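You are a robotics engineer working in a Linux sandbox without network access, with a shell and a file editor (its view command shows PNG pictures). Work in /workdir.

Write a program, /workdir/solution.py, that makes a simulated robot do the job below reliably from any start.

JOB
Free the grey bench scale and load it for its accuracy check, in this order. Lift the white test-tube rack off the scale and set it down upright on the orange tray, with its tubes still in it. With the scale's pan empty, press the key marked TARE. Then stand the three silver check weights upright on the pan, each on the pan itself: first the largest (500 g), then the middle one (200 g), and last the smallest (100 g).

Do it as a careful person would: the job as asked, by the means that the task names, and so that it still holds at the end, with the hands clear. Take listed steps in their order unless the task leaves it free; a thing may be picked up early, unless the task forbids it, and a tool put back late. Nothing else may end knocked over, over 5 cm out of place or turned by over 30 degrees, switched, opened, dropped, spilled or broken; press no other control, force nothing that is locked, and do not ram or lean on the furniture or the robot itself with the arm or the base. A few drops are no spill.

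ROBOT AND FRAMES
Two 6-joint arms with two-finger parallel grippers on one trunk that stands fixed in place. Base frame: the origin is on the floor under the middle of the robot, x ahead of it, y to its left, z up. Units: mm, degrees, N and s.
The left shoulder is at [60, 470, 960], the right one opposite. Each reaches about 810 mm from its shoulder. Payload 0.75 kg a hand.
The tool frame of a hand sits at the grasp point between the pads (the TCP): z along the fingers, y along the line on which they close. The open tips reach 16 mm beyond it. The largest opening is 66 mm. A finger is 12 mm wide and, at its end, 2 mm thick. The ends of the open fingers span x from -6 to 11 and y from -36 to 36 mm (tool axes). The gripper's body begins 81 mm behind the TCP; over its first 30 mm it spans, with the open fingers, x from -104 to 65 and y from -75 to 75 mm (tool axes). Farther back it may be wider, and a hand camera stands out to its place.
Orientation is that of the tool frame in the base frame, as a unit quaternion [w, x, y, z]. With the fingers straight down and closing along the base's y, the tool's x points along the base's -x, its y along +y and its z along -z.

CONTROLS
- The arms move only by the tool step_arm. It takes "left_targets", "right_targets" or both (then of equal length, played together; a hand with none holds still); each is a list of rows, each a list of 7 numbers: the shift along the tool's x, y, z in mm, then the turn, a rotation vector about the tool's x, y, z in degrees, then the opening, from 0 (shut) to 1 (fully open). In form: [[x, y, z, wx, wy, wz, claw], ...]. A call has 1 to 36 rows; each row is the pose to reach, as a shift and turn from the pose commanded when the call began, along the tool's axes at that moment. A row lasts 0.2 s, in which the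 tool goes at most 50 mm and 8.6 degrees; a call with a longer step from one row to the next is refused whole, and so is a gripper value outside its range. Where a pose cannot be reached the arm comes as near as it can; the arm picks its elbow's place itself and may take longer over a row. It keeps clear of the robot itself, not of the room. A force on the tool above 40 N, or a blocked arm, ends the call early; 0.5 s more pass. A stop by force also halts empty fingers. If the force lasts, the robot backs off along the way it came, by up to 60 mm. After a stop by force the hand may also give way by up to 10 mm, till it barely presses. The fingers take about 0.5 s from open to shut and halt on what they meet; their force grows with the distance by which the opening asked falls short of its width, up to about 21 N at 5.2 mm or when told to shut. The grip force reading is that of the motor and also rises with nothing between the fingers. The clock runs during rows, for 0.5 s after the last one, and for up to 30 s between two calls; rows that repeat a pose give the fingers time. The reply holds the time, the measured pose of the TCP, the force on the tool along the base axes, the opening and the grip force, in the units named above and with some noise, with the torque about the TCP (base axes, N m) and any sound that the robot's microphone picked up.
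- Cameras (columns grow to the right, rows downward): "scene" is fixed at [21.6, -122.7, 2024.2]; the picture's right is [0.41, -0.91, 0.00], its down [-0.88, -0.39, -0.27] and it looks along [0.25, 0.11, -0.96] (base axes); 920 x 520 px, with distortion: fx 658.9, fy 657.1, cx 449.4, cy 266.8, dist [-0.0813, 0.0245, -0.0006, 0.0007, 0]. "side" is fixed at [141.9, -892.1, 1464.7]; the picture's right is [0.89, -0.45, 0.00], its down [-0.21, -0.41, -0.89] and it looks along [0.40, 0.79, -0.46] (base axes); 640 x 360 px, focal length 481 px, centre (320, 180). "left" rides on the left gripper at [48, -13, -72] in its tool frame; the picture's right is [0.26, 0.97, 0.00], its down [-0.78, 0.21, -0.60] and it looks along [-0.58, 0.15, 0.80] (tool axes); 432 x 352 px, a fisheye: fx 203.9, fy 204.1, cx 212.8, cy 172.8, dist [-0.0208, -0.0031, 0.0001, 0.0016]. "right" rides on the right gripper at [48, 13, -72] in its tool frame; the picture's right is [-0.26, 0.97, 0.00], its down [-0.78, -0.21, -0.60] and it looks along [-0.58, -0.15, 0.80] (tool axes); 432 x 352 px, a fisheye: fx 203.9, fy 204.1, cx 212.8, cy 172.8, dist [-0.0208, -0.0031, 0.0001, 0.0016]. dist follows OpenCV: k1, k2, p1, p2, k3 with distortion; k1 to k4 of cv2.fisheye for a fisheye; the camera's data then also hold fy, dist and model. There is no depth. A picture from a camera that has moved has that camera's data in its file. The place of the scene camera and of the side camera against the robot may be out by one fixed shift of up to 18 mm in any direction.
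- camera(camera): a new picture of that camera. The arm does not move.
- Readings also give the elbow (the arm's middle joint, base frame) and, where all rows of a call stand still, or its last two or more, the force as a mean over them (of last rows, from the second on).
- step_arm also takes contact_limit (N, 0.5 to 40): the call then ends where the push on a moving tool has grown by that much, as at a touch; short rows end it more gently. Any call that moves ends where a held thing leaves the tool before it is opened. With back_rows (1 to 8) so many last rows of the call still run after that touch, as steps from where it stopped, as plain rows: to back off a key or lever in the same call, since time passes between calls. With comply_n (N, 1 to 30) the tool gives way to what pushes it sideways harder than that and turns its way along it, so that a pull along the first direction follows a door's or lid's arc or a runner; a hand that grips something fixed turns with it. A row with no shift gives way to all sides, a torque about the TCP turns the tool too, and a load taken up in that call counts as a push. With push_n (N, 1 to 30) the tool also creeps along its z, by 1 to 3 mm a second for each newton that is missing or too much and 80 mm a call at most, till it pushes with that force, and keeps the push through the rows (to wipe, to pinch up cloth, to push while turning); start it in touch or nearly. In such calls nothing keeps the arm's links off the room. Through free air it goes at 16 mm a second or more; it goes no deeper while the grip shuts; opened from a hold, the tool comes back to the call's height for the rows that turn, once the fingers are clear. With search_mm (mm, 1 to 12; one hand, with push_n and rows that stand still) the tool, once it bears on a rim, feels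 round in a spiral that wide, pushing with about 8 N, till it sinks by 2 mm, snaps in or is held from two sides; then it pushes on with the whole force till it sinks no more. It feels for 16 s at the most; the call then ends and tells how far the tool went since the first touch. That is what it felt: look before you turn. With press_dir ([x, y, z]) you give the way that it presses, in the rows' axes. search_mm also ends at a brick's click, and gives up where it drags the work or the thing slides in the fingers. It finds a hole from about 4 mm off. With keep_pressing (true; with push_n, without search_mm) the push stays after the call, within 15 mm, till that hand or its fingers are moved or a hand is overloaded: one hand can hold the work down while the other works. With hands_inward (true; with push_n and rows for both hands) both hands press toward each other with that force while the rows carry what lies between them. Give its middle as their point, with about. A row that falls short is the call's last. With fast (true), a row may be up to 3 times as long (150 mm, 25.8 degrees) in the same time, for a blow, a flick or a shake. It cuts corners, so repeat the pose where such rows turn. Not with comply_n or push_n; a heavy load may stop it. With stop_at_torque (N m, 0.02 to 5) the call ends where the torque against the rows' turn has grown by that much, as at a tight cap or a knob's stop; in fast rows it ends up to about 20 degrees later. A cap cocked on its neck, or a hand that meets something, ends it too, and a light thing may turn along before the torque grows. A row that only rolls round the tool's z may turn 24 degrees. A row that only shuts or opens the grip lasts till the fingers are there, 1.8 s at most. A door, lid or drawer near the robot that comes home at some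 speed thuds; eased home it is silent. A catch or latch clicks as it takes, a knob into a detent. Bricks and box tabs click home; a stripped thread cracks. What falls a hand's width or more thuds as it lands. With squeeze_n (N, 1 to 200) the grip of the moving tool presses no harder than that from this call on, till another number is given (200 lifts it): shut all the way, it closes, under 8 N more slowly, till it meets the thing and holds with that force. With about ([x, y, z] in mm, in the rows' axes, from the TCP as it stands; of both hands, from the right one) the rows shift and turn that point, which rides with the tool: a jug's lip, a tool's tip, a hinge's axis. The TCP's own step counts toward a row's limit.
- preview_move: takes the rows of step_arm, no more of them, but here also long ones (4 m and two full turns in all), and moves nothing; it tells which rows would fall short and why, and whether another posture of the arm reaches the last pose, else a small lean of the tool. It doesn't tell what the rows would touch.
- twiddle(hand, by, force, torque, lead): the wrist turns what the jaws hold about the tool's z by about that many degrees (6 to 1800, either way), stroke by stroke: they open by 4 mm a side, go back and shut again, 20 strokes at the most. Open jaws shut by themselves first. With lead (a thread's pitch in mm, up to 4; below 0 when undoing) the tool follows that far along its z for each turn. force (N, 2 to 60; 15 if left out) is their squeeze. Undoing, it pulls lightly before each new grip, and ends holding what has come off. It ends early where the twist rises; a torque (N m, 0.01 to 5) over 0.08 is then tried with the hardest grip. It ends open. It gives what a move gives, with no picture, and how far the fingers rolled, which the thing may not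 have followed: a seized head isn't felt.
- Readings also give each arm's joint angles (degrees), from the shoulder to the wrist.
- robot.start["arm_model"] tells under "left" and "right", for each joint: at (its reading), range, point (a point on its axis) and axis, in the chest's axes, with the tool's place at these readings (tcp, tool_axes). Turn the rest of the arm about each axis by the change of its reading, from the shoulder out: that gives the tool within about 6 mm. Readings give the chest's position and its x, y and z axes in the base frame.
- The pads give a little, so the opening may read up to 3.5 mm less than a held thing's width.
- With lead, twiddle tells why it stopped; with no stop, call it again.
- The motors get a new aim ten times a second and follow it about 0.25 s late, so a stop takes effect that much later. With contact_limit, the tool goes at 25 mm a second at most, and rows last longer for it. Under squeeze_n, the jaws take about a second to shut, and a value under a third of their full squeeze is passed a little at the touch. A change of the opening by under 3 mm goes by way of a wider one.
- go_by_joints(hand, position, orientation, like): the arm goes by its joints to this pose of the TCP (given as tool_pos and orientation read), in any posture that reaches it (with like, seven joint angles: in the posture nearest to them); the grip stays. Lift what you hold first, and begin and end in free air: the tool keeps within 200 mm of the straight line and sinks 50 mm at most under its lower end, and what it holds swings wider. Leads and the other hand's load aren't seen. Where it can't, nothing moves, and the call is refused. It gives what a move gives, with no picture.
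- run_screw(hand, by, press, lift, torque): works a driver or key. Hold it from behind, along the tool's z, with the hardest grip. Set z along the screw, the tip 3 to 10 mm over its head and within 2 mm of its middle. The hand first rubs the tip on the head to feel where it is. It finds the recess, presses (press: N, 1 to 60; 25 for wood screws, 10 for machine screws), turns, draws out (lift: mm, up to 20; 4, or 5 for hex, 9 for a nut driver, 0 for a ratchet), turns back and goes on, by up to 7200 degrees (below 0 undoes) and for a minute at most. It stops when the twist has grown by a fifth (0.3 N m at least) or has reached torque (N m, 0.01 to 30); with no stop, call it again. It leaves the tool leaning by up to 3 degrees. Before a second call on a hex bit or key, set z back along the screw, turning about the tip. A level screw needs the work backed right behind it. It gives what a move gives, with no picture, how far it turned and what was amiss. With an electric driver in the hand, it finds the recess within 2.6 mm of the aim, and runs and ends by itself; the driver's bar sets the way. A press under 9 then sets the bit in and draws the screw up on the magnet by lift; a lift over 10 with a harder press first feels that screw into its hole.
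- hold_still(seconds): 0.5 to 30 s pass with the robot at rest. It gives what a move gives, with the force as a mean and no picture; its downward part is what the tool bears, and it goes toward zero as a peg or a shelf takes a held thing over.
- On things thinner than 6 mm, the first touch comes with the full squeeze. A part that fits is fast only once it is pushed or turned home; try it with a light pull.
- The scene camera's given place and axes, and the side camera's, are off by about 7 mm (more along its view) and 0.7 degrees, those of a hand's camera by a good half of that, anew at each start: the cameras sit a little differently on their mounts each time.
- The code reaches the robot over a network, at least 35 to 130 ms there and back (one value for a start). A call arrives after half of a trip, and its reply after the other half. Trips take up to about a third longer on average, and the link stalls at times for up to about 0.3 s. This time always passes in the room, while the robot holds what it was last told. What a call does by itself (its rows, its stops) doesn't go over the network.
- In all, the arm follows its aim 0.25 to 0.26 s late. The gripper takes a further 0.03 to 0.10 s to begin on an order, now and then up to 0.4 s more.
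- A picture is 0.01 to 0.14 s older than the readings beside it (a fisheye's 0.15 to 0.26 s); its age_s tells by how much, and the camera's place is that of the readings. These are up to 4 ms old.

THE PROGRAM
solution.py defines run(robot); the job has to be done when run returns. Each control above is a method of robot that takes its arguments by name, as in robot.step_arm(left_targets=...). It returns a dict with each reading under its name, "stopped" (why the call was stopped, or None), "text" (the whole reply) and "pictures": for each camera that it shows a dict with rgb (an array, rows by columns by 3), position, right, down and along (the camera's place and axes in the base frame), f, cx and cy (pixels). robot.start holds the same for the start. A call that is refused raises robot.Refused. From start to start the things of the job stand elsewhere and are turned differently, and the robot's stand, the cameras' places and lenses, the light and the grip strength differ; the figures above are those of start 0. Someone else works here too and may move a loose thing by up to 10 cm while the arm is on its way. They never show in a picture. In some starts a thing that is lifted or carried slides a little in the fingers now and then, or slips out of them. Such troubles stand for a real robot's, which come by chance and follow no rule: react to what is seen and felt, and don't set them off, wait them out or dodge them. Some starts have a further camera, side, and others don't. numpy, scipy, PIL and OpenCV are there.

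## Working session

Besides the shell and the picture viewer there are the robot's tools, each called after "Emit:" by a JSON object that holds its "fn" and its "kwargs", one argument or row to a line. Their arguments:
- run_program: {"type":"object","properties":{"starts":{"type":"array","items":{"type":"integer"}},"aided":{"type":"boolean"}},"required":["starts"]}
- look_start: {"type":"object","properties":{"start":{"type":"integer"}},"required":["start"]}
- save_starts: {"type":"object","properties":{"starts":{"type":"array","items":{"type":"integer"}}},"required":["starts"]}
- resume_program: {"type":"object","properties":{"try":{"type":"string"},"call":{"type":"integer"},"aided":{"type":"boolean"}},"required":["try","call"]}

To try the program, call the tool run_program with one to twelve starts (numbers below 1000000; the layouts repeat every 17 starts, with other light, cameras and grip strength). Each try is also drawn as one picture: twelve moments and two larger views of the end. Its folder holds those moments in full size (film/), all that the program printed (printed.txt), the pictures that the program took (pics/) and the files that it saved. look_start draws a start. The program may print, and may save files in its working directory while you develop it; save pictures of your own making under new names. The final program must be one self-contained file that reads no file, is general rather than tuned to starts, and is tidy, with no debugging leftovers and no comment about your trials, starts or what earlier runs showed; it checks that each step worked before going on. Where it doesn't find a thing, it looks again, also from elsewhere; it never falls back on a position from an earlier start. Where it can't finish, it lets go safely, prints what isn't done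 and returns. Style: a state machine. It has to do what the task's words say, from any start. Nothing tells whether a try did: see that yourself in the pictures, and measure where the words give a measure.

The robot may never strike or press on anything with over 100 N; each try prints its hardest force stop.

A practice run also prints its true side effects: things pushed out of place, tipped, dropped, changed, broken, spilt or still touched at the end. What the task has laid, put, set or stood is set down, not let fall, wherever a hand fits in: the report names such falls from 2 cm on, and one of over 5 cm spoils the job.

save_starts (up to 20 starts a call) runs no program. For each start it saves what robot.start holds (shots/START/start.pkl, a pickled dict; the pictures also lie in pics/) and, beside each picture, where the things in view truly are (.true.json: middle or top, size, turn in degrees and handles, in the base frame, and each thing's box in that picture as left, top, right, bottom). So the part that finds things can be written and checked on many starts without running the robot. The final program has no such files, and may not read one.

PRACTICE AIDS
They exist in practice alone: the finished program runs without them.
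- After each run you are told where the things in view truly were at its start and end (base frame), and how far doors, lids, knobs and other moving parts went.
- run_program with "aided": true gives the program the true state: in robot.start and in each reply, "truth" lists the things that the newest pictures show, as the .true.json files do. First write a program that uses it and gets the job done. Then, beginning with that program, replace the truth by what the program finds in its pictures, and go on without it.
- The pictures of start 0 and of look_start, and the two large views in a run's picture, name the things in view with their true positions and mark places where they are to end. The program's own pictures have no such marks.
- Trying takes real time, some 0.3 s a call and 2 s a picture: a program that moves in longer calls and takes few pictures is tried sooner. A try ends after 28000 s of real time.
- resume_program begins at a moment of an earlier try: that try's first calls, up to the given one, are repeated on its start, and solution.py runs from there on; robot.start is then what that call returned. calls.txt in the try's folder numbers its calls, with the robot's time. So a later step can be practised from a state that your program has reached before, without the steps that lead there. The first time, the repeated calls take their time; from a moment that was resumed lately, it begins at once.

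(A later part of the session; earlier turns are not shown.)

```bash
cd /workdir; cat dev/parts/r_job.py
```

```text
# ---------------------------------------------------------------- the job

DOWNWARD = np.array([0.0, 0.0, -1.0])
PINCHED_WIDTH = 42.5
EMPTY_WIDTH = 5.0
WHOLE_BENCH = (400, 1150)  # half the length and width of the area in which things are sought
EXACT = [3, 3, 1.5, 0.6, 0.6, 0.8]  # spreads of poses that the hands learn from
ONLY_LEVEL = [500, 500, 1.5, 0.6, 0.6, 100]
MAX_TROUBLES = 12  # in any one step of the job
MAX_STATES = 300


class Job:
    """The state machine. Each state is a method that gives the next one, or raises Trouble."""

    def __init__(self, robot):
        self.link = Link(robot)
        self.hands = [Hand(self.link, name) for name in ("left", "right")]
        self.room = Room()
        self.scene_error = None  # how far the scene camera's stated height is out
        self.backdrop = None  # the scene camera's view before the last load was taken up
        self.fallen = {}  # for each thing that has left a hand unbidden, the pose in which it was last held
        self.misses = []  # weights that a hand did not find where they had seemed to be
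        self.pinch = None  # the grip on the rack while it is held
        self.goal = self.places = None  # where the load is to go, and where else it might
        self.placed = set()  # the things that a hand has set down, and has not taken up since
        self.tared = False
        self.troubles = 0

    def run(self):
        state = self.survey
        for _ in range(MAX_STATES):
            try:
                state = state()
            except (Trouble, ValueError) as trouble:
                print(f"{state.__name__}: {trouble}")
                self.troubles += 1
                state = self.recover
            if state == self.finish or self.troubles >= MAX_TROUBLES:
                break
        self.finish()

    def left_to_do(self):
        """The steps that are not done, in their order."""
        steps = {"rack": "rack" in self.placed and self.room.rack_on_tray(), "tare": self.tared}
        steps |= {size: size in self.placed and self.room.on_pan(size) for size in WEIGHTS}
        return [step for step, done in steps.items() if not done]

    def note_fallen(self, name, place):
        self.fallen[name] = place
        self.placed.discard(name)
        self.room.weights.pop(name, None)
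        if name == "rack":
            self.room.rack = None

    def note_placed(self, name):
        self.placed.add(name)
        self.fallen.pop(name, None)
        self.troubles = max(self.troubles - MAX_TROUBLES // 2, 0)

    # -- moving about

    @property
    def holder(self):
        return next((hand for hand in self.hands if hand.load), None)

    def other(self, hand):
        return self.hands[hand is self.hands[0]]

    def go(self, hand, goal, speed=200, without=()):
        """Moves a hand to a stance, round the things and the other hand."""
        solids = self.room.solids((*without, hand.load and hand.load.name))
        solids += [block_planes(self.other(hand).tool, *block) for block in (*HAND_BLOCKS, FINGER_BLOCK)]
        (hand.carry if hand.load else hand.follow)(route(hand, goal, solids, self.room.hazard), speed)

    def park(self, hand):
        """Takes an empty hand out to its own side."""
        rest = from_polar(hand, np.array([280, 85 * np.sign(hand.base[1]), 1170, 0, 15, 0]))
        if not hand.load and gap(hand.tool, rest)[0] > 60:
            self.go(hand, rest)
            hand.grip(FULL_OPENING)

    def travel(self, hand, goal, speed=200, without=()):
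        self.park(self.other(hand))
        self.go(hand, goal, speed, without)

    def look_at(self, hands, place, distance, heading=0, zoom=1):
        """Brings one of some hands to see a place; gives the hand and its view."""
        hand, tool = plan_look(hands, self.room, place, distance, heading)
        hand.grip(FULL_OPENING)
        self.travel(hand, tool)
        return hand, hand.look(zoom)

    def let_go(self, hand, distance):
        """Opens the fingers and draws them back."""
        hand.load = None
        hand.grip(hand.opening)
        hand.move(hand.tool @ shift(0, 0, -distance), 50)

    def back_off(self, hand):
        """Frees a hand whose fingers are set for work, by drawing it back along them."""
        if hand.claw < 1:
            with contextlib.suppress(Trouble):
                self.let_go(hand, 60)

    def empty_hands(self):
        """Sets down what is held, in its refuge if that can be reached, and takes the hands away."""
        for hand in self.hands:
            if hand.load:
                with contextlib.suppress(Trouble, ValueError):
                    self.go(hand, shift(0, 0, 20) @ hand.load.refuge @ inverse(hand.load.held), 80)
                with contextlib.suppress(Trouble):
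                    hand.feel(DOWNWARD, 240)
            self.back_off(hand)
            with contextlib.suppress(Trouble, ValueError):
                self.park(hand)

    # -- looking over the bench

    def scene_view(self):
        """The scene camera's view, less what a hand with a load hides of it."""
        view = View(self.link.picture("scene"), zoom=2)
        if self.scene_error is None:
            tray = locate_tray(view, shift(500, 0, TRAY_RIM), WHOLE_BENCH, [20, 20, 20, 0.01, 0.01, 5])
            self.scene_error = None if tray is None else tray[2, 3] - TRAY_RIM
        view.pose = shift(0, 0, -(self.scene_error or 0)) @ view.pose
        if self.holder:
            self.holder.hide_in(view)
        return view

    def views(self, names):
        """Pictures of the bench: from the scene camera, then from the hands, first of where the named things were."""
        for hand in self.hands:
            self.park(hand)
        yield self.scene_view()
        yield self.scene_view()
        last_seen = {"rack": self.room.rack} | self.room.weights | self.fallen
        places = [last_seen[name][:3, 3] for name in sorted(names) if last_seen.get(name) is not None]
        x, y = (480, 0) if self.room.pan is None else self.room.pan[:2, 3]
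        sweep = [(x + ahead, y + aside, BENCH + 30) for aside in (-290, 290, -480, 520) for ahead in (-90, 100)]
        for place in [*places, (x, y, PAN_TOP), *sweep]:
            try:
                view = self.look_at(self.hands, place, 260, zoom=2)[1]
            except Trouble:
                continue
            yield view

    def see_scale(self, view):
        """Notes the scale and the bench's edge, which stay where they are; tells whether they are known."""
        room = self.room
        if room.pan is None:
            pan = locate_scale(view, shift(450, 0, PAN_TOP + KEY[2, 3]), WHOLE_BENCH, LEVEL)
            room.pan = None if pan is None else level(*pan[:2, 3], PAN_TOP, yaw_of(pan))
        if room.pan is not None and room.front is None:
            room.front = locate_front(view, room.pan)
        return room.front is not None

    def see_tray(self, view):
        """Notes the tray. One that the rack hides counts as seen while the rack stands within it."""
        room, hand = self.room, self.holder
        rack = hand.tool @ hand.load.held if hand else room.rack
        view.hide(block_points(*SCALE_BLOCK), room.pan, 0)
        if rack is not None:
            view.hide(block_points(*TUBES_BLOCK), rack, 6 if hand else 0)
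        tray = locate_tray(view, shift(500, 0, TRAY_RIM), WHOLE_BENCH, LEVEL)
        if tray is not None:
            room.tray = levelled(tray)
        return tray is not None or not hand and room.rack_on_tray()

    def see_rack(self, view):
        """Notes the rack, on the pan or lower down. A pose known from near by is kept if this view agrees with it."""
        room = self.room
        if room.rack is not None:
            rack = sight_rack(view, [levelled(room.rack)], (150, 150))
            if rack is not None and np.less(gap(rack, levelled(room.rack)), (28, 6)).all():
                return True
        decks = PAN_TOP + RACK_HEIGHT, TRAY_FLOOR + RACK_HEIGHT
        rack = sight_rack(view, [shift(*room.pan[:2, 3], z) for z in decks], (300, 750))
        if view.fisheye and "rack" in self.fallen:
            guess = level(*self.fallen["rack"][:2, 3], np.mean(decks), yaw_of(self.fallen["rack"]))
            rack = search_rack(view, guess, guess[:3, 3])
        if rack is not None:
            room.rack = rack
        return rack is not None

    def see_weights(self, view, sizes):
        """Notes those of some weights that a view shows, and gives their names."""
        room, found = self.room, set()

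        def seek(frames, misses):
            for size, place in sight_weights(view, frames, misses).items():
                room.weights[size] = place
                view.hide(block_points(*weight_block(size)), place, 0)
                found.add(size)

        near = lattice(np.arange(-14, 15, 2), np.arange(-14, 15, 2), [0]).reshape(-1, 3)
        seek({size: moved(room.weights[size], near) for size in sizes if size in self.placed}, [])
        view.hide(block_points(*TUBES_BLOCK), room.rack, 0)
        for size in room.weights.keys() - sizes:
            view.hide(block_points(*weight_block(size)), room.weights[size], 0)
        seek({size: self.fallen_poses(view, size) for size in sizes if size in self.fallen}, self.misses)
        view.hide(block_points(*SCALE_BLOCK), room.pan, 0)
        standing = moved(np.eye(4), room.bench_points(2.5))
        seek({size: standing for size in sizes if size not in self.placed | found}, self.misses)
        return found

    def fallen_poses(self, view, size):
        """The poses that a fallen weight may have, on the bench or the pan: near its fall, where the scene has changed."""
        feet = np.r_[self.room.bench_points(3), self.room.pan_points(3)]
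        feet = feet[np.linalg.norm((feet - self.fallen[size][:3, 3])[:, :2], axis=1) < 350]
        if self.backdrop and not view.fisheye:
            change = cv2.blur(np.abs(cv2.GaussianBlur(view.grey - self.backdrop.grey, (0, 0), 1.5)), (11, 11))
            feet = feet[view.sample(change, view.pixels(feet + [0, 0, WEIGHTS[size][0] / 2])) > 8]
        attitudes = np.array([np.eye(4)] + [lying(size, yaw) for yaw in range(0, 360, 15)])
        return moved(attitudes[:, None], feet).reshape(-1, 4, 4)

    # -- the states

    def survey(self):
        """Finds the scale, the rack and the tray."""
        missing = {"scale", "rack", "tray"}
        for view in self.views(missing):
            for name, see in (("scale", self.see_scale), ("rack", self.see_rack), ("tray", self.see_tray)):
                if name in missing and (name == "scale" or "scale" not in missing) and see(view):
                    missing.remove(name)
            if not missing:
                return self.find_weights
        raise Trouble("not found: " + ", ".join(sorted(missing)))

    def find_weights(self):
        """Looks for all the weights, till those on the pan and the one whose turn it is are found."""
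        unseen = list(WEIGHTS)
        missing = WEIGHTS.keys() & {*self.placed, *self.left_to_do()[:1]}
        for view in self.views(missing):
            for size in self.see_weights(view, unseen):
                unseen.remove(size)
                missing.discard(size)
            if not missing:
                if not self.fallen and not view.fisheye:
                    self.backdrop = view
                return self.choose
        for size in self.room.weights.keys() & unseen:
            self.note_fallen(size, self.room.weights[size])
        self.misses.clear()
        raise Trouble("weights not found: " + ", ".join(sorted(missing)))

    def choose(self):
        steps = self.left_to_do()
        if not steps:
            return self.finish
        if steps[0] in WEIGHTS:
            return self.take_weight if steps[0] in self.room.weights else self.find_weights
        return self.take_rack if steps[0] == "rack" else self.press_tare

    def sight_scale(self, hand, view):
        """The pose of the TARE key in a hand's view, from which the hand also learns its errors."""
        key = self.room.pan @ KEY
        pan = locate_scale(view, key, (100, 100), [10, 10, 10, 4, 4, 4])
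        if pan is None:
            raise Trouble(f"the {hand.name} hand does not see the scale's keys")
        return hand.learn("key" if "scale" in hand.sightings else "scale", pan @ KEY, key, [2, 2, 1.5, 0.6, 1, 0.5])

    def calibrate(self, hand):
        """Has a hand look at the scale's panel, and so learn where it truly is."""
        middle = apply(self.room.pan @ KEY, [25, 72, 0])
        self.sight_scale(*self.look_at([hand], middle, 210, (0, 40, -40)[self.troubles % 3]))

    def sight_tray(self, hand):
        """Has a hand look at the tray, to learn its errors at that end of the bench, provided that the tray stays put."""
        known = self.room.tray
        _, view = self.look_at([hand], known[:3, 3], 280, (0, 40, -40)[self.troubles % 3])
        tray = locate_tray(view, known, TRAY_HALF + 70, [10, 10, 10, 4, 4, 4])
        self.park(hand)
        if tray is None or not self.see_tray(self.scene_view()) or gap(self.room.tray, known)[0] > 5:
            raise Trouble("the tray is no longer where it was")
        hand.learn("tray", tray, known, EXACT)

    def view_rack(self, hand):
        """A hand's view, less what the other hand hides of it."""
        view, other = hand.look(), self.other(hand)
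        if other.load:
            other.hide_in(view)
        return view

    def pinch_rack(self, hand, grip, refuge):
        """Guides a hand by its pictures down onto one end of the rack and shuts it, unless the rack proves to be elsewhere."""
        room, tool, known = self.room, pinch(*grip), self.room.rack
        hand.grip(PINCH_OPENING)
        self.travel(hand, vantage(hand, shift(0, 0, 30) @ known @ tool @ shift(20, 0, -60)))
        for height, lean, rise in ((62, 6, 18), (25, 3, 9)):
            view = self.view_rack(hand)
            rack = locate_rack(view, [room.rack], lean, rise)
            if rack is None:
                rack = search_rack(view, room.rack, hand.tool[:3, 3])
            if rack is None:
                raise Trouble("the rack is no longer where it was")
            if np.greater(gap(rack, room.rack), (35, 9)).any():
                room.rack = rack
                self.troubles += 1
                return False
            if "rack" not in self.fallen:
                rack = hand.learn(f"rack {height}", rack, known, EXACT if gap(rack, known)[0] < 10 else ONLY_LEVEL)
            room.rack = rack
            hand.settle(rack @ tool @ shift(0, 0, -height), 1.5, 40)
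        for height in (6, -4, -PINCH_DEPTH):
            rack = track_rack(self.view_rack(hand), room.rack, hand.tool)
            if rack is None or gap(rack, room.rack)[0] > 12:
                raise Trouble("the rack was lost from sight")
            room.rack = rack
            (hand.settle if height > -PINCH_DEPTH else hand.move)(rack @ tool @ shift(0, 0, -height), speed=35)
        hand.grip(0, 4)
        if abs(hand.width - PINCHED_WIDTH) > 4:
            raise Trouble(f"the fingers shut to {hand.width:.0f} mm, which is not the rack's end")
        self.placed.discard("rack")
        hand.load, self.pinch = Load("rack", RACK_BLOCK, inverse(hand.tool) @ room.rack, refuge), grip
        return True

    def check_rack(self, hand):
        """Sees how the rack lies in the hand now, or hangs on a tube that the fingers have caught; gives the view."""
        if hand.width < EMPTY_WIDTH:
            raise Trouble("the rack is no longer in the hand")
        view, guess = hand.look(), hand.tool @ hand.load.held
        rack = track_rack(view, guess, hand.tool) if hand.width > PINCHED_WIDTH - 8 else None
        if rack is None:
            rack = search_rack(view, shift(0, 0, -20) @ guess, hand.tool[:3, 3])
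        if rack is None:
            rack = sight_rack(self.scene_view(), [shift(*guess[:2, 3], PAN_TOP + RACK_HEIGHT)], (200, 200))
        if rack is None:
            raise Trouble("the rack is not seen in the hand")
        hand.load.held, self.room.rack = inverse(hand.tool) @ rack, rack
        return view

    def lift_rack(self, hand, height):
        """Levels the rack with its deck at a height, and does so again once it has sagged in the fingers."""
        lifted = level(*self.room.rack[:2, 3], height, yaw_of(self.room.rack))
        hand.settle(lifted @ inverse(hand.load.held), 2.5, 40)
        self.check_rack(hand)
        hand.settle(lifted @ inverse(hand.load.held), 2.5, 40)

    def take_rack(self):
        legs = plan_rack(self.hands, self.room)
        hand, grip, _ = legs[0]
        if "tray" not in legs[-1][0].sightings:
            self.sight_tray(legs[-1][0])
            return self.take_rack
        if "scale" not in hand.sightings:
            self.calibrate(hand)
            return self.take_rack
        if not self.pinch_rack(hand, grip, levelled(self.room.rack)):
            return self.take_rack
        self.lift_rack(hand, apply(self.room.rack, block_points(*RACK_BLOCK))[:, 2].max() + 20)
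        return self.carry_rack

    def carry_rack(self):
        """Takes the rack to the tray, or to where the other hand can take it over."""
        hand = self.holder
        self.check_rack(hand)
        if hand.width < PINCHED_WIDTH - 8 and self.room.bears_rack():
            self.let_go(hand, 60)
            raise Trouble("the fingers held only a tube")
        legs = plan_rack(self.hands, self.room, (hand, self.pinch))
        self.goal, target = legs[-1], legs[0][2]
        if len(legs) == 1:
            self.travel(hand, shift(0, 0, 45) @ target @ inverse(hand.load.held), 100)
            return self.set_rack
        if gap(target, self.room.rack)[0] < 10:
            return self.pass_rack
        self.travel(hand, target @ inverse(hand.load.held), 100)
        return self.carry_rack

    def pass_rack(self):
        giver = self.holder
        if not self.pinch_rack(*self.goal):
            return self.carry_rack
        self.let_go(giver, 38)
        giver.move(vantage(giver, shift(0, 0, 45) @ giver.tool))
        self.park(giver)
        self.lift_rack(self.holder, PASSING_HEIGHT)
        return self.carry_rack

    def set_rack(self):
        """Centres the rack over the tray by the hand's pictures, and lowers it till the tray bears it."""
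        hand, room = self.holder, self.room
        known, bed = room.tray, inverse(room.tray) @ self.goal[2]
        seen = self.see_tray(self.scene_view())
        if gap(room.tray, known)[0] > 10 or abs(wrap(yaw_of(room.tray) - yaw_of(known), 180)) > 4:
            self.troubles += 1
            return self.carry_rack
        room.tray = known
        for height in (40, 18, 7):
            view = self.check_rack(hand)
            view.hide(block_points(*RACK_BLOCK), room.rack)
            tray = track_tray(view, room.tray, [6, 6, 2, 0.5, 0.5, 0.7], 1 if seen else 2)
            if tray is not None:
                room.tray = level(*tray[:2, 3], TRAY_RIM, yaw_of(tray))
            elif height > 20 and not seen:
                return self.find_tray
            hand.settle(shift(0, 0, height) @ room.tray @ bed @ inverse(hand.load.held), 1.5, 40)
        if not hand.feel(DOWNWARD, 24):
            raise Trouble("the tray was not felt under the rack")
        room.rack = hand.tool @ hand.load.held
        self.note_placed("rack")
        self.let_go(hand, 38)
        hand.move(vantage(hand, shift(0, 0, 50) @ hand.tool))
        room.rack = locate_rack(hand.look(), [room.rack], 4.5, 12)
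        return self.survey

    def find_tray(self):
        """Holds the rack aside, for the scene camera to see where the tray is now."""
        hand = self.holder
        aside = polar(hand, hand.tool)
        aside[1:3] = aside[1] - 55 * np.sign(hand.base[1]), PASSING_HEIGHT + 10
        self.travel(hand, from_polar(hand, aside), 100)
        self.see_tray(self.scene_view())
        self.troubles += 1
        return self.carry_rack

    def press_tare(self):
        """Presses the key with shut fingers, till it clicks and a little farther."""
        if any(place[2, 3] > PAN_TOP - 20 for place in self.room.weights.values()):
            raise Trouble("the pan is not empty")
        hand, touch = plan_key(self.hands, self.room)
        if not hand.sightings:
            self.calibrate(hand)
        self.travel(hand, standing_off(self.room.pan @ KEY @ touch))
        key = self.sight_scale(hand, hand.look())
        hand.grip(0)
        hand.settle(key @ shift(0, 0, 25) @ touch, 2)
        self.link.sounds = ""
        hand.settle(key @ shift(0, 0, 7) @ touch)
        for _ in range(8):
            self.tared = "click" in self.link.sounds
            hand.move(shift(*(-1.5 if self.tared else -3) * key[:3, 2]) @ hand.tool, 20)
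            if self.tared:
                break
        hand.move(standing_off(key @ touch))
        if not self.tared:
            raise Trouble("the TARE key did not click")
        return self.survey

    def reserved(self, size):
        sizes = list(WEIGHTS)
        return reserve(self.hands, self.room, sizes[sizes.index(size) + 1:])

    def take_weight(self):
        """Guides a hand by its pictures round the body of the next weight, and lifts it a little."""
        room, size = self.room, self.left_to_do()[0]
        diameter, known = WEIGHTS[size][0], room.weights[size]
        plan = plan_weight(self.hands, room, size, self.reserved(size))
        if plan is None:
            self.misses.append((size, known))
            raise Trouble(f"the {size} weight is out of reach")
        hand, tool, _, self.places = plan
        if not hand.sightings:
            self.calibrate(hand)
            return self.take_weight
        grip = inverse(known) @ tool
        hand.grip(diameter + PLAY)
        self.travel(hand, standing_off(tool))
        for reach, back in ((27, 35), (9, 0)):
            weight = locate_weight(hand.look(), size, room.weights[size], reach, 0.27)
            if weight is None:
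                self.misses.append((size, known))
                raise Trouble(f"the {size} weight is not where it was seen")
            if np.linalg.norm((weight - room.weights[size])[:2, 3]) > 14:
                room.weights[size] = at_rest(moved(weight, [0, 0, known[2, 3] - weight[2, 3]]))
                hand.move(standing_off(tool))
                self.troubles += 1
                return self.take_weight
            room.weights[size] = at_rest(hand.learn(size, weight, known, [3, 3, 2.5, 3, 3, 500]) if back else weight)
            hand.settle(room.weights[size] @ grip @ shift(0, 0, -back), 1 + back / 35)
        hand.grip(0, 4)
        if not -4 < hand.width - diameter < 2:
            self.misses.append((size, known))
            raise Trouble(f"the fingers shut to {hand.width:.0f} mm, which is not the {size} weight")
        held = inverse(hand.tool) @ room.weights[size]
        held[1, 3] = 0
        self.placed.discard(size)
        hand.load = Load(size, weight_block(size), held, room.weights[size])
        hand.settle(shift(0, 0, 18) @ hand.tool, 5, 40)
        return self.carry_weight

    def check_weight(self, hand):
        """Tells by the fingers' width whether the weight has slid down to its knob since the last check, and notes it."""
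        load = hand.load
        diameter, height = WEIGHTS[load.name]
        if hand.width < EMPTY_WIDTH:
            raise Trouble(f"the {load.name} weight is no longer in the hand")
        pads = (hand.tool @ shift(TIP[0], 0, TIP[2] - 4))[:3, 3]
        slid = hand.width < diameter - 4.5 and apply(inverse(hand.tool @ load.held), pads)[2] < 0.8 * height
        if slid:
            load.held = inverse(hand.tool) @ shift(*pads - [0, 0, 0.9 * height])
            self.places = pan_places(self.room, load.name, self.reserved(load.name))
        return slid

    def carry_weight(self):
        hand = self.holder
        size = hand.load.name
        self.check_weight(hand)
        cost, self.goal = plan_spot(hand, self.room, size, inverse(hand.load.held), self.places, 5)
        if cost > 1000:
            raise Trouble(f"there is no room to set the {size} weight down")
        self.travel(hand, shift(0, 0, 32) @ self.goal, 100)
        return self.carry_weight if self.check_weight(hand) else self.set_weight

    def set_weight(self):
        """Lowers the weight till the pan bears it."""
        hand, room = self.holder, self.room
        size = hand.load.name
        hand.settle(shift(0, 0, 20) @ self.goal, 2)
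        if self.check_weight(hand):
            return self.carry_weight
        hand.move(shift(0, 0, 10) @ self.goal, 30)
        if not hand.feel(DOWNWARD, 27):
            raise Trouble(f"nothing was felt under the {size} weight")
        room.weights[size] = at_rest(self.goal @ hand.load.held)
        if room.on_pan(size):
            self.note_placed(size)
        self.let_go(hand, 35)
        hand.move(standing_off(self.goal))
        return self.survey

    def recover(self):
        """After a trouble: frees the empty hands, and goes on with what is still held."""
        for hand in self.hands:
            if hand.load and hand.width < EMPTY_WIDTH:
                self.note_fallen(hand.load.name, hand.tool @ hand.load.held)
                hand.load = None
            if not hand.load:
                self.back_off(hand)
        if self.holder is None:
            return self.survey
        load = self.holder.load
        load.troubles += 1
        if load.troubles > 3:
            return self.start_over
        self.park(self.other(self.holder))
        return self.carry_rack if load.name == "rack" else self.carry_weight

    def start_over(self):
        """Puts down what is held, to take it anew."""
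        self.empty_hands()
        return self.survey

    def finish(self):
        """Leaves the hands empty and out of the way, and tells how the job stands."""
        self.empty_hands()
        words = {"rack": "standing the rack on the tray", "tare": "pressing TARE",
                 **{size: f"standing the {size} weight on the pan" for size in WEIGHTS}}
        steps = self.left_to_do()
        print("Not done: " + ", ".join(words[step] for step in steps) if steps else "The scale is tared and loaded.")


def run(robot):
    Job(robot).run()
```

```bash
cd /workdir; cat dev/parts/m_plan.py dev/parts/p_moves.py dev/parts/n_room.py
```

```text
# ---------------------------------------------------------------- planning
# In a stance the fingers lean from straight down toward a heading; their closing line is level, but for a cant.

DOWN = pose(np.diag([-1.0, 1.0, -1.0]))
HAND_BLOCKS = [((-22, -75, -111), (22, 75, -81)), ((-104, -24, -135), (-22, 24, -81)),
               ((30, -28, -95), (65, 28, -62)), ((-35, -40, -225), (35, 40, -111))]
FINGER_BLOCK = (-25, -58, -81), (25, 58, 15)


def stance(position, heading, lean, cant=0):
    """Tool poses for arrays of positions, headings and leans."""
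    rotation = about(2, heading) @ about(0, cant) @ about(1, -np.asarray(lean, float)) @ DOWN[:3, :3]
    tool = np.tile(np.eye(4), np.broadcast_shapes(rotation.shape[:-2], np.shape(position)[:-1]) + (1, 1))
    tool[..., :3, :3], tool[..., :3, 3] = rotation, position
    return tool


def block_points(low, high, spacing=28):
    """Points all over a block."""
    return lattice(*[np.linspace(a, b, int((b - a) / spacing) + 2) for a, b in zip(low, high)]).reshape(-1, 3)


def block_planes(frame, low, high):
    """The faces of a block, as rows that give a point's distance outside each."""
    return np.c_[np.r_[np.eye(3), -np.eye(3)], np.r_[np.negative(high), low]] @ inverse(frame)


def hand_points(opening):
    finger = np.concatenate([finger_section(behind, opening) for behind in (0, 18, 36, 54, 72)])
    return np.concatenate([finger, finger * [1, -1, 1]] + [block_points(*block) for block in HAND_BLOCKS])


def strain(hand, tools):
    """How awkward tool poses are for an arm: over 1000 at its limits, and infinite beyond them."""
    q = hand.solve(tools)
    _, elbow, wrist = forward(hand.shoulder, q)
    span = np.linalg.norm(wrist - hand.shoulder, axis=-1)
    corners = np.array([[-104, 0, -135, 1], [65, 0, -95, 1], [0, 75, -111, 1], [0, -75, -111, 1], [0, 0, 15, 1]])
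    corners = np.einsum("...ij,pj->...pi", tools[..., :3, :], corners)
    forearm, offset = unit(elbow - wrist)[..., None, :], corners - wrist[..., None, :]
    off_arm = np.linalg.norm(offset - forearm * np.maximum((offset * forearm).sum(-1, keepdims=True), 0), axis=-1)
    off_base = np.linalg.norm((corners - hand.shoulder)[..., :2], axis=-1)
    leeway = np.minimum(q - JOINT_RANGE[:, 0], JOINT_RANGE[:, 1] - q).min(-1)
    easy = (leeway > 4) & (span < 599) & (q[..., 4] > 15) & (off_arm.min(-1) > 55) & (off_base.min(-1) > 115)
    cost = (np.maximum(span - 525, 0) / 30) ** 2 + (np.maximum(230 - span, 0) / 30) ** 2
    cost += (q[..., 3] / 70) ** 2 + (q[..., 5] / 130) ** 2 + 1000 * ~easy
    return np.where(leeway > -2, cost, np.inf)


def crowding(hand, tools, points, solids, margin):
    """How near the arm and points that ride with the tool come to solids: a cost and the least distance."""
    _, elbow, wrist = forward(hand.shoulder, np.nan_to_num(hand.solve(tools)))
    links = np.concatenate([np.linspace(wrist, elbow, 11, axis=-2), np.linspace(elbow, hand.shoulder, 8, axis=-2)[..., 1:4, :]], -2)
    aside = 22 * unit(np.cross(wrist - hand.shoulder, [0, 0, 1]))[..., None, :]
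    world = np.concatenate([points @ np.swapaxes(tools[..., :3, :3], -1, -2) + tools[..., None, :3, 3],
                            links + aside - [0, 0, 32], links - aside - [0, 0, 32]], -2)
    cost, least = np.zeros(tools.shape[:-2]), np.full(tools.shape[:-2], np.inf)
    for planes in solids:
        distance = (world @ planes[:, :3].T + planes[:, 3]).max(-1)
        cost = cost + 10 * (np.maximum(1 - distance / margin, 0) ** 4).sum(-1)
        least = np.minimum(least, distance.min(-1))
    return cost, least


def rate(hand, ways, points, solids, margin=25):
    """The cost of each of several ways, given as rows of tool poses."""
    cost = strain(hand, ways).max(-1)
    able = cost < 1000
    if able.any():
        near, least = crowding(hand, ways[able], points, solids, margin)
        cost[able] += near.max(-1) + 1000 * (least.min(-1) < 2)
    return cost


def polar(hand, tool):
    """A tool pose as distance and bearing from the shoulder, height, heading off that bearing, lean and cant."""
    x, y, z = tool[:3, 3] - hand.shoulder * [1, 1, 0]
    bearing, heading, cant = np.degrees([np.arctan2(y, x), np.arctan2(-tool[0, 1], tool[1, 1]), np.arcsin(tool[2, 1])])
    fingers = about(0, -cant) @ about(2, -heading) @ tool[:3, 2]
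    lean = np.degrees(np.arctan2(fingers[0], -fingers[2]))
    return np.array([np.hypot(x, y), bearing, z, wrap(heading - bearing), lean, cant])


def from_polar(hand, values):
    radius, bearing, z, heading, lean, cant = np.moveaxis(values, -1, 0)
    position = np.stack([radius * np.cos(np.radians(bearing)), radius * np.sin(np.radians(bearing)), z], -1)
    return stance(position + hand.shoulder * [1, 1, 0], heading + bearing, lean, cant)


def detours(hand, goal):
    """Ways to a goal: up and back by more or less, across, and down again. A load may rise late, or sink early."""
    first, last = polar(hand, hand.tool), polar(hand, goal)
    if hand.load:
        spans = [(0, 1)] + ([(0.25, 1), (0.4, 1), (0.55, 1)] if first[2] < last[2] else [(0, 0.85), (0, 0.7)])
        choices = spans, (0, 20, 50, 100), [-90], (-80, -40, 0, 50, 130), (0, 50, 130)
    else:
        least_leans = [-90] if min(first[4], last[4]) > 0 else [-90, 5]
        choices = [(0, 1)], (-40, 0, 20, 45, 90, 150), least_leans, (0, 50, 130), (0, 50, 130)
    ways = []
    for span, rise, lean, *pulls in itertools.product(*choices):
        stops = first + np.outer([0, *np.repeat(span, 2), 1], last - first)
        stops[:, 2] = np.repeat([first[2], last[2]], 3)
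        stops[2:4, 2] = np.maximum(stops[2:4, 2], max(first[2], last[2]) + rise)
        stops[2:4, 4] = np.maximum(stops[2:4, 4], lean)
        stops[1:5, 0] -= np.repeat(pulls, 2) * [span[0] > 0, 1, 1, span[1] < 1]
        counts = [6 * (span[0] > 0), 5, 20 - 6 * (span != (0, 1)), 5, 6 * (span[1] < 1)]
        ways.append(np.concatenate([np.linspace(a, b, n + 1)[1:] for a, b, n in zip(stops, stops[1:], counts)]))
    return from_polar(hand, np.array(ways))


def route(hand, goal, solids, hazard):
    """Tool poses along the best free way to a goal. A load is kept away from where a function rates the hazard high."""
    points, margin, ways = hand.points(), 28 if hand.load else 50, detours(hand, goal)
    places = ways[..., :3, 3]
    steps = np.linalg.norm(np.diff(places, axis=1, prepend=np.tile(hand.tool[:3, 3], (len(ways), 1, 1))), axis=-1)
    cost = steps.sum(1) / 150 + (0.5 if hand.load else 0.1) * strain(hand, ways).mean(1)
    if hand.load:
        cost += (steps * hazard(carried(ways @ hand.load.held, np.multiply(hand.load.block[0], [0, 0, 1])))).sum(1) / 100
    at_ends = crowding(hand, np.array([hand.tool, goal]), points, solids, margin)[1].min()
    best, choice = np.inf, None
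    for group in np.array_split(np.argsort(cost), len(ways) // 10):
        if cost[group[0]] < best:
            near, least = crowding(hand, ways[group], points, solids, margin)
            total = cost[group] + near.mean(1) + np.maximum(min(16, at_ends) - least.min(1), 0)
            total[least.min(1) < min(2, at_ends - 2)] = np.inf
            if total.min() < best:
                best, choice = total.min(), group[total.argmin()]
    if choice is None:
        raise Trouble(f"no free way for the {hand.name} hand")
    return ways[choice]


# ---------------------------------------------------------------- choosing grips

PINCH_OPENING = 54.0
PINCH_DEPTH = 13.0
PASSING_HEIGHT = PAN_TOP + RACK_HEIGHT + 22  # of the rack's deck
STANDOFF = 75.0
PLAY = 20.0  # how much wider than a weight the fingers open


def pinch(end, facing, lean):
    """The tool in the rack's frame, its tips level with the deck: one outside an end plate, one over the third cell."""
    column = -RACK_PITCH[0] / 2 * np.cos(np.radians(facing))
    return stance([column, end * 99.5, 0], facing, lean) @ shift(*-TIP)


def rate_pinch(hand, grip, room, rack, rise):
    """The cost of a grip on the rack, of coming to it and of raising it."""
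    tool = rack @ pinch(*grip)
    way = np.array([tool, shift(0, 0, rise) @ tool, tool @ shift(0, 0, -60)])
    return rate(hand, way[None], hand_points(PINCH_OPENING), room.solids(("rack", "switch box")))[0]


def plan_rack(hands, room, holding=None):
    """The legs of the rack's way to the tray, each a hand, its grip and the pose in which it gives the rack up.

    A grip is an end, a facing and a lean; holding is the hand and grip that have the rack already."""
    picks, drops = {}, {}
    for who in itertools.product(hands, itertools.product((-1, 1), (0, 180), (0, 7, 14, 21))):
        leaning = (who[1][2] / 11) ** 3
        if holding:
            picks[who] = 0 if who == holding else np.inf
        else:
            picks[who] = leaning + rate_pinch(*who, room, room.rack, 15)
        drops[who] = min(((leaning + rate_pinch(*who, room, bed, 60), bed) for bed in room.beds()), key=lambda drop: drop[0])
    plans = [(picks[who] + drops[who][0], [(*who, drops[who][1])]) for who in picks]
    meetings = [level(*spot) for spot in itertools.product(range(340, 461, 30), range(-80, 41, 30), [PASSING_HEIGHT], (0, 180))]
    for meeting in meetings + [room.rack] * bool(holding):
        extra = 2 * room.hazard(meeting[:3, 3] - [0, 0, RACK_HEIGHT]) + (4 if meeting is room.rack else 10)
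        there = {who: rate_pinch(*who, room, meeting, 0) for who in picks if min(picks[who], drops[who][0]) < 1000}
        if meeting is room.rack:
            there[holding] = 0
        for giver, taker in itertools.product(there, there):
            if giver[0] is not taker[0] and giver[1][0] != taker[1][0]:
                cost = extra + picks[giver] + there[giver] + there[taker] + drops[taker][0]
                plans.append((cost, [(*giver, meeting), (*taker, drops[taker][1])]))
    cost, legs = min(plans, key=lambda plan: plan[0])
    if cost > 1000:
        raise Trouble("the rack or the tray is out of reach")
    return legs


def weight_grips(size, headings, leans):
    """Tools in the frame of a weight, with their tips a little past the middle of its body."""
    return stance([0, 0, 0.2 * WEIGHTS[size][1] + 13], headings, leans) @ shift(-TIP[0], 0, 6 - TIP[2])


def side_grips(size, leans):
    """Grips on a lying weight at leans from its axis, each with the camera on either side."""
    rolls = np.array([0, -14, 14])
    return [weight_grips(size, rolls + heading, sign * lean) for lean in leans for heading, sign in ((0, 1), (180, -1))]


def standing_off(tools):
    """Poses a way back along the fingers, and above the weights."""
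    back = tools @ shift(0, 0, -STANDOFF)
    back[..., 2, 3] = np.maximum(back[..., 2, 3], BENCH + 110)
    return back


def approach(tools):
    """Rows of poses on the way between grips and their standoffs."""
    return np.stack([tools, shift(0, 0, 15) @ tools, tools @ shift(0, 0, -35), standing_off(tools)], -3)


def rate_grips(hand, room, size, tools, without=(), margin=25):
    """The costs of grips on a weight; the finger ends may come down to what it rests on."""
    points = np.r_[hand_points(WEIGHTS[size][0] + PLAY), block_points((-8, -8, 0), (16, 8, 10))]
    return rate(hand, approach(shift(0, 0, 2.5) @ tools), points, room.solids((size, *without)), margin)


def pan_places(room, size, reserved):
    """Poses in which a weight may stand on the pan, and their costs: off its middle, or near reserved points."""
    diameter, height = WEIGHTS[size]
    spots = lattice([-60, -20, 20], np.linspace(-90, 90, 5), [0], np.arange(0, 360, 22.5)).reshape(-1, 4)
    places = room.pan @ np.array([level(*spot) for spot in spots])
    low = reserved[reserved[:, 2] < PAN_TOP + height + 20]
    apart = np.linalg.norm(places[:, None, :2, 3] - low[:, :2], axis=-1).min(1, initial=500) - diameter / 2
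    return places, (spots[:, :2] ** 2).sum(1) / 110 ** 2 + 200 * np.maximum(1 - apart / 40, 0) ** 4


def handier_places(hands, room, size):
    """Other poses for a lying weight, well inside the bench or the pan, and the costs of standing it up from them."""
    spots = np.r_[room.bench_points(60, 45), apply(room.pan, lattice([-45, 0, 45], [-70, 0, 70], [0]).reshape(-1, 3))]
    away = np.linalg.norm((spots - room.weights[size][:3, 3]) * [1, 1, 2], axis=1)
    spots, away = spots[away < 400], away[away < 400]
    places = moved(np.array([lying(size, yaw) for yaw in range(0, 360, 20)]), spots[:, None]).reshape(-1, 4, 4)
    costs = np.min([rate_grips(hand, room, size, places @ weight_grips(size, 0, 48)) for hand in hands], 0)
    costs += np.repeat(away / 20, 18)
    best = np.argsort(costs)[:150]
    return places[best], costs[best]


def plan_spot(hand, room, size, grip, places, leeway=0):
    """The best of some places for a weight that is held in a grip, judged a leeway higher: its cost and the tool pose."""
    tools = places[0] @ grip
    cost = places[1] + rate_grips(hand, room, size, shift(0, 0, leeway) @ tools, ("pan",), 35)
    return cost.min(), tools[cost.argmin()]


def plan_transfer(hands, room, size, grips, places):
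    """The hand that best takes a weight to one of some places, its tool poses at both ends, and those places; or None.

    The grips come in sets, and the easiest of each set is tried."""
    options = []
    for hand, alike in itertools.product(hands, grips):
        cost = rate_grips(hand, room, size, room.weights[size] @ alike)
        grip = alike[cost.argmin()]
        lean = polar(hand, room.weights[size] @ grip)[4]
        options.append((cost.min() + ((lean - 12) / 25) ** 2, hand, grip))
    best, plan = 1000, None
    for cost, hand, grip in sorted(options, key=lambda option: option[0]):
        if cost < best:
            more, spot = plan_spot(hand, room, size, grip, places)
            if cost + more < best:
                best, plan = cost + more, (hand, room.weights[size] @ grip, spot, places)
    return plan


def plan_weight(hands, room, size, reserved):
    """The transfer that stands a weight on the pan, or else lays it so that this can be done; or None."""
    places = pan_places(room, size, reserved)
    if stands(room.weights[size]):
        grips = [weight_grips(size, np.arange(0, 360, 7.5), lean) for lean in (-24, -12, 0, 12, 24, 36, 44, 52)]
        return plan_transfer(hands, room, size, grips, places)
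    return (plan_transfer(hands, room, size, side_grips(size, (44, 48, 52)), places)
            or plan_transfer(hands, room, size, side_grips(size, range(42, 139, 16)), handier_places(hands, room, size)))


def reserve(hands, room, sizes):
    """Points over the pan that the hands will need when they bring these later weights."""
    reserved = np.zeros((0, 3))
    for size in reversed(sizes):
        plan = size in room.weights and plan_weight(hands, room, size, reserved)
        if plan:
            reserved = np.r_[reserved, carried(approach(plan[2]), hand_points(WEIGHTS[size][0] + PLAY)).reshape(-1, 3)]
    return reserved


def plan_key(hands, room):
    """The hand that best presses the TARE key, and its tool in the key's frame as it touches."""
    headings, leans = lattice(np.arange(-60, 61, 15), [0, 12, 24, 35]).reshape(-1, 2).T
    tools = room.pan @ stance(KEY[:3, 3], headings, leans) @ shift(*-TIP)
    ways = np.stack([tools, standing_off(tools)], 1)
    slant = np.degrees(np.arccos(np.clip(-tools[:, :3, 2] @ (room.pan @ KEY)[:3, 2], -1, 1)))
    costs = np.array([rate(hand, ways, hand_points(0)[40:], room.solids()) + (slant / 20) ** 2 for hand in hands])
    if costs.min() > 1000:
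        raise Trouble("the TARE key is out of reach")
    which, index = np.unravel_index(costs.argmin(), costs.shape)
    return hands[which], inverse(room.pan @ KEY) @ tools[index]


def plan_look(hands, room, place, distance, preferred=0):
    """The hand that best sees a place from about a distance, past its fingers, and its tool pose for that."""
    headings, leans = lattice(np.arange(-90, 91, 15), [-40, -25, -10, 5]).reshape(-1, 2).T
    options = []
    for hand, stretch in itertools.product(hands, (1, 1.3, 1.7, 2.1)):
        eye = hand.mount[:3, 3]
        sight = np.linspace(eye, eye + stretch * distance * unit([0, 0, -40] - eye), 10)
        tools = stance(place, headings, leans) @ shift(*-sight[-1])
        points = np.r_[hand_points(FULL_OPENING), sight[:1 if room.front is None else 6]]
        cost = rate(hand, tools[:, None], points, room.solids(), 70)
        cost += 5 * (stretch - 1) + ((headings - preferred) / 50) ** 2 + ((leans + 30) / 20) ** 2
        options.append((cost.min(), hand, tools[cost.argmin()]))
    cost, hand, tool = min(options, key=lambda option: option[0])
    if cost > 1000:
        raise Trouble("there is no place to look from")
    return hand, tool


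def vantage(hand, tool):
    """An easy stance near a tool pose: a little nearer the shoulder and leaning more, as far as need be."""
    tools = from_polar(hand, polar(hand, tool) + np.arange(10)[:, None] * [-10, 0, 0, 0, 2, 0])
    return tools[np.argmin(strain(hand, tools) + np.arange(10) * 0.5)]


# ---------------------------------------------------------------- what is known of the bench

BENCH = 850.0
BENCH_DEPTH = 392.0
PAN_TOP = 961.0
PAN_HALF = np.array([105.0, 140.0])
TRAY_HALF = np.array([103.2, 154.2])
TRAY_RIM = 869.0
TRAY_FLOOR = 853.0
KEY = shift(-181, -69, -57) @ turn(0, -35, 0)  # the face of the TARE key in the frame of the pan
SCALE_BLOCK = (-200, -147, BENCH - PAN_TOP), (122, 147, -14)
RACK_BLOCK = (-64, -123, -RACK_HEIGHT), (64, 123, 0)
TUBES_BLOCK = RACK_BLOCK[0], (64, 123, 55)  # the rack with its tubes
WEIGHTS = {"large": (37.0, 69.0), "middle": (27.0, 51.0), "small": (21.0, 40.0)}  # diameter and height


def weight_block(size):
    diameter, height = WEIGHTS[size]
    return (-diameter / 2, -diameter / 2, 0), (diameter / 2, diameter / 2, height)


def lying(size, yaw):
    """The pose of a weight on its side, with its knob toward a yaw and the middle of its body over the origin."""
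    diameter, height = WEIGHTS[size]
    return level(0, 0, diameter / 2, yaw) @ turn(0, 90, 0) @ shift(0, 0, -0.4 * height)


def stands(weight):
    return tilt_of(weight) < 45


def at_rest(weight):
    """A weight's pose with its axis set plumb or level."""
    if stands(weight):
        return shift(*weight[:3, 3])
    return level(*weight[:3, 3], yaw_of(weight @ turn(0, -90, 0))) @ turn(0, 90, 0)


def turned_about(size, weight, yaws):
    """Poses of a lying weight as it is turned about its middle."""
    middle = apply(weight, [0, 0, 0.4 * WEIGHTS[size][1]])
    return np.array([level(*middle, yaw) @ shift(*-middle) @ weight for yaw in yaws])


class Room:
    """The poses of the things as last seen; None or missing where they are not known."""

    def __init__(self):
        self.pan = self.tray = self.rack = None
        self.weights = {}
        self.front = None  # x of the bench's front edge

    def solids(self, without=()):
        """Everything that a hand has to keep off, as convex solids."""
        origin = (0, 0, 0)
        if self.front is None:
            return [block_planes(shift(0, 0, 1090), origin, origin)[2:3], block_planes(shift(520, 0, 0), origin, origin)[3:4]]
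        back = shift(self.front + BENCH_DEPTH, 0, BENCH)
        slope = block_planes(self.pan @ KEY, origin, origin)[2]
        named = {"bench": block_planes(back, origin, origin)[2:3],
                 "frame": block_planes(back, origin, origin)[3:4],
                 "switch box": block_planes(back, (-30, -2000, 250), (50, 2000, 342)),
                 "scale": np.vstack([block_planes(self.pan, *SCALE_BLOCK), slope]),
                 "pan": block_planes(self.pan, (*-PAN_HALF, -30), (*PAN_HALF, 0))}
        if self.tray is not None:
            named["tray"] = block_planes(self.tray, (*-TRAY_HALF, -50), (*TRAY_HALF, 0))
        if self.rack is not None:
            named["rack"] = block_planes(self.rack, *TUBES_BLOCK)
        named.update({size: block_planes(place, *weight_block(size)) for size, place in self.weights.items()})
        return [planes for name, planes in named.items() if name not in without]

    def hazard(self, points):
        """How bad it would be to lose a load at points: by its fall, and by what is near."""
        beside = (np.abs(apply(inverse(self.pan), points)[..., :2]) - PAN_HALF).max(-1)
        factor = 1 + np.maximum(self.front + 120 - points[..., 0], 0) / 50 + 1.5 * (np.abs(beside - 25) < 45)
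        if self.rack_on_tray():
            factor += 3 * (np.abs(apply(inverse(self.tray), points)[..., :2]) < TRAY_HALF + 10).all(-1)
        else:
            for weight in self.weights.values():
                factor += 3 * np.clip(3 - np.linalg.norm((points - weight[:3, 3])[..., :2], axis=-1) / 60, 0, 1)
        return factor * (np.abs(points[..., 2] - np.interp(beside, [-25, 0], [PAN_TOP, BENCH])) + 20) / 100

    def bench_points(self, step, margin=8):
        """Points all over the bench on both sides of the scale, a margin off its edges, the scale and the tray."""
        points = lattice(self.front + np.arange(margin, BENCH_DEPTH - margin, step),
                         self.pan[1, 3] + np.arange(-620, 620, step), [BENCH]).reshape(-1, 3)
        for frame, (low, high) in ((self.pan, SCALE_BLOCK), (self.tray, (-TRAY_HALF, TRAY_HALF))):
            local = apply(inverse(frame), points)[:, :2]
            points = points[((local + margin < low[:2]) | (local - margin > high[:2])).any(1)]
        return points

    def pan_points(self, step):
        return apply(self.pan, lattice(*[np.arange(-half, half, step) for half in PAN_HALF], [0]).reshape(-1, 3))

    def beds(self):
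        """The two poses in which the rack stands in the middle of the tray."""
        return [self.tray @ level(0, 0, TRAY_FLOOR + RACK_HEIGHT - TRAY_RIM, yaw) for yaw in (0, 180)]

    def rack_on_tray(self):
        if self.rack is None or self.tray is None:
            return False
        corners = apply(inverse(self.beds()[0]) @ self.rack, lattice([-1, 1], [-1, 1], [0]) * [*RACK_HALF, 0])
        return bool((np.abs(corners) < [*TRAY_HALF - 10, 12]).all())

    def bears_rack(self):
        """Whether the rack stands firmly on the pan, or lower down."""
        x, y, z = apply(inverse(self.pan), self.rack[:3, 3])
        on_pan = abs(z - RACK_HEIGHT) < 8 and (np.abs([x, y]) < PAN_HALF - 20).all()
        return tilt_of(self.rack) < 4 and on_pan or self.rack[2, 3] < TRAY_RIM + RACK_HEIGHT

    def on_pan(self, size):
        """Whether a weight stands upright on the pan."""
        if size not in self.weights or not stands(self.weights[size]):
            return False
        foot = (inverse(self.pan) @ self.weights[size])[:3, 3]
        return bool((np.abs(foot) < [*PAN_HALF - WEIGHTS[size][0] / 2, 10]).all())
```

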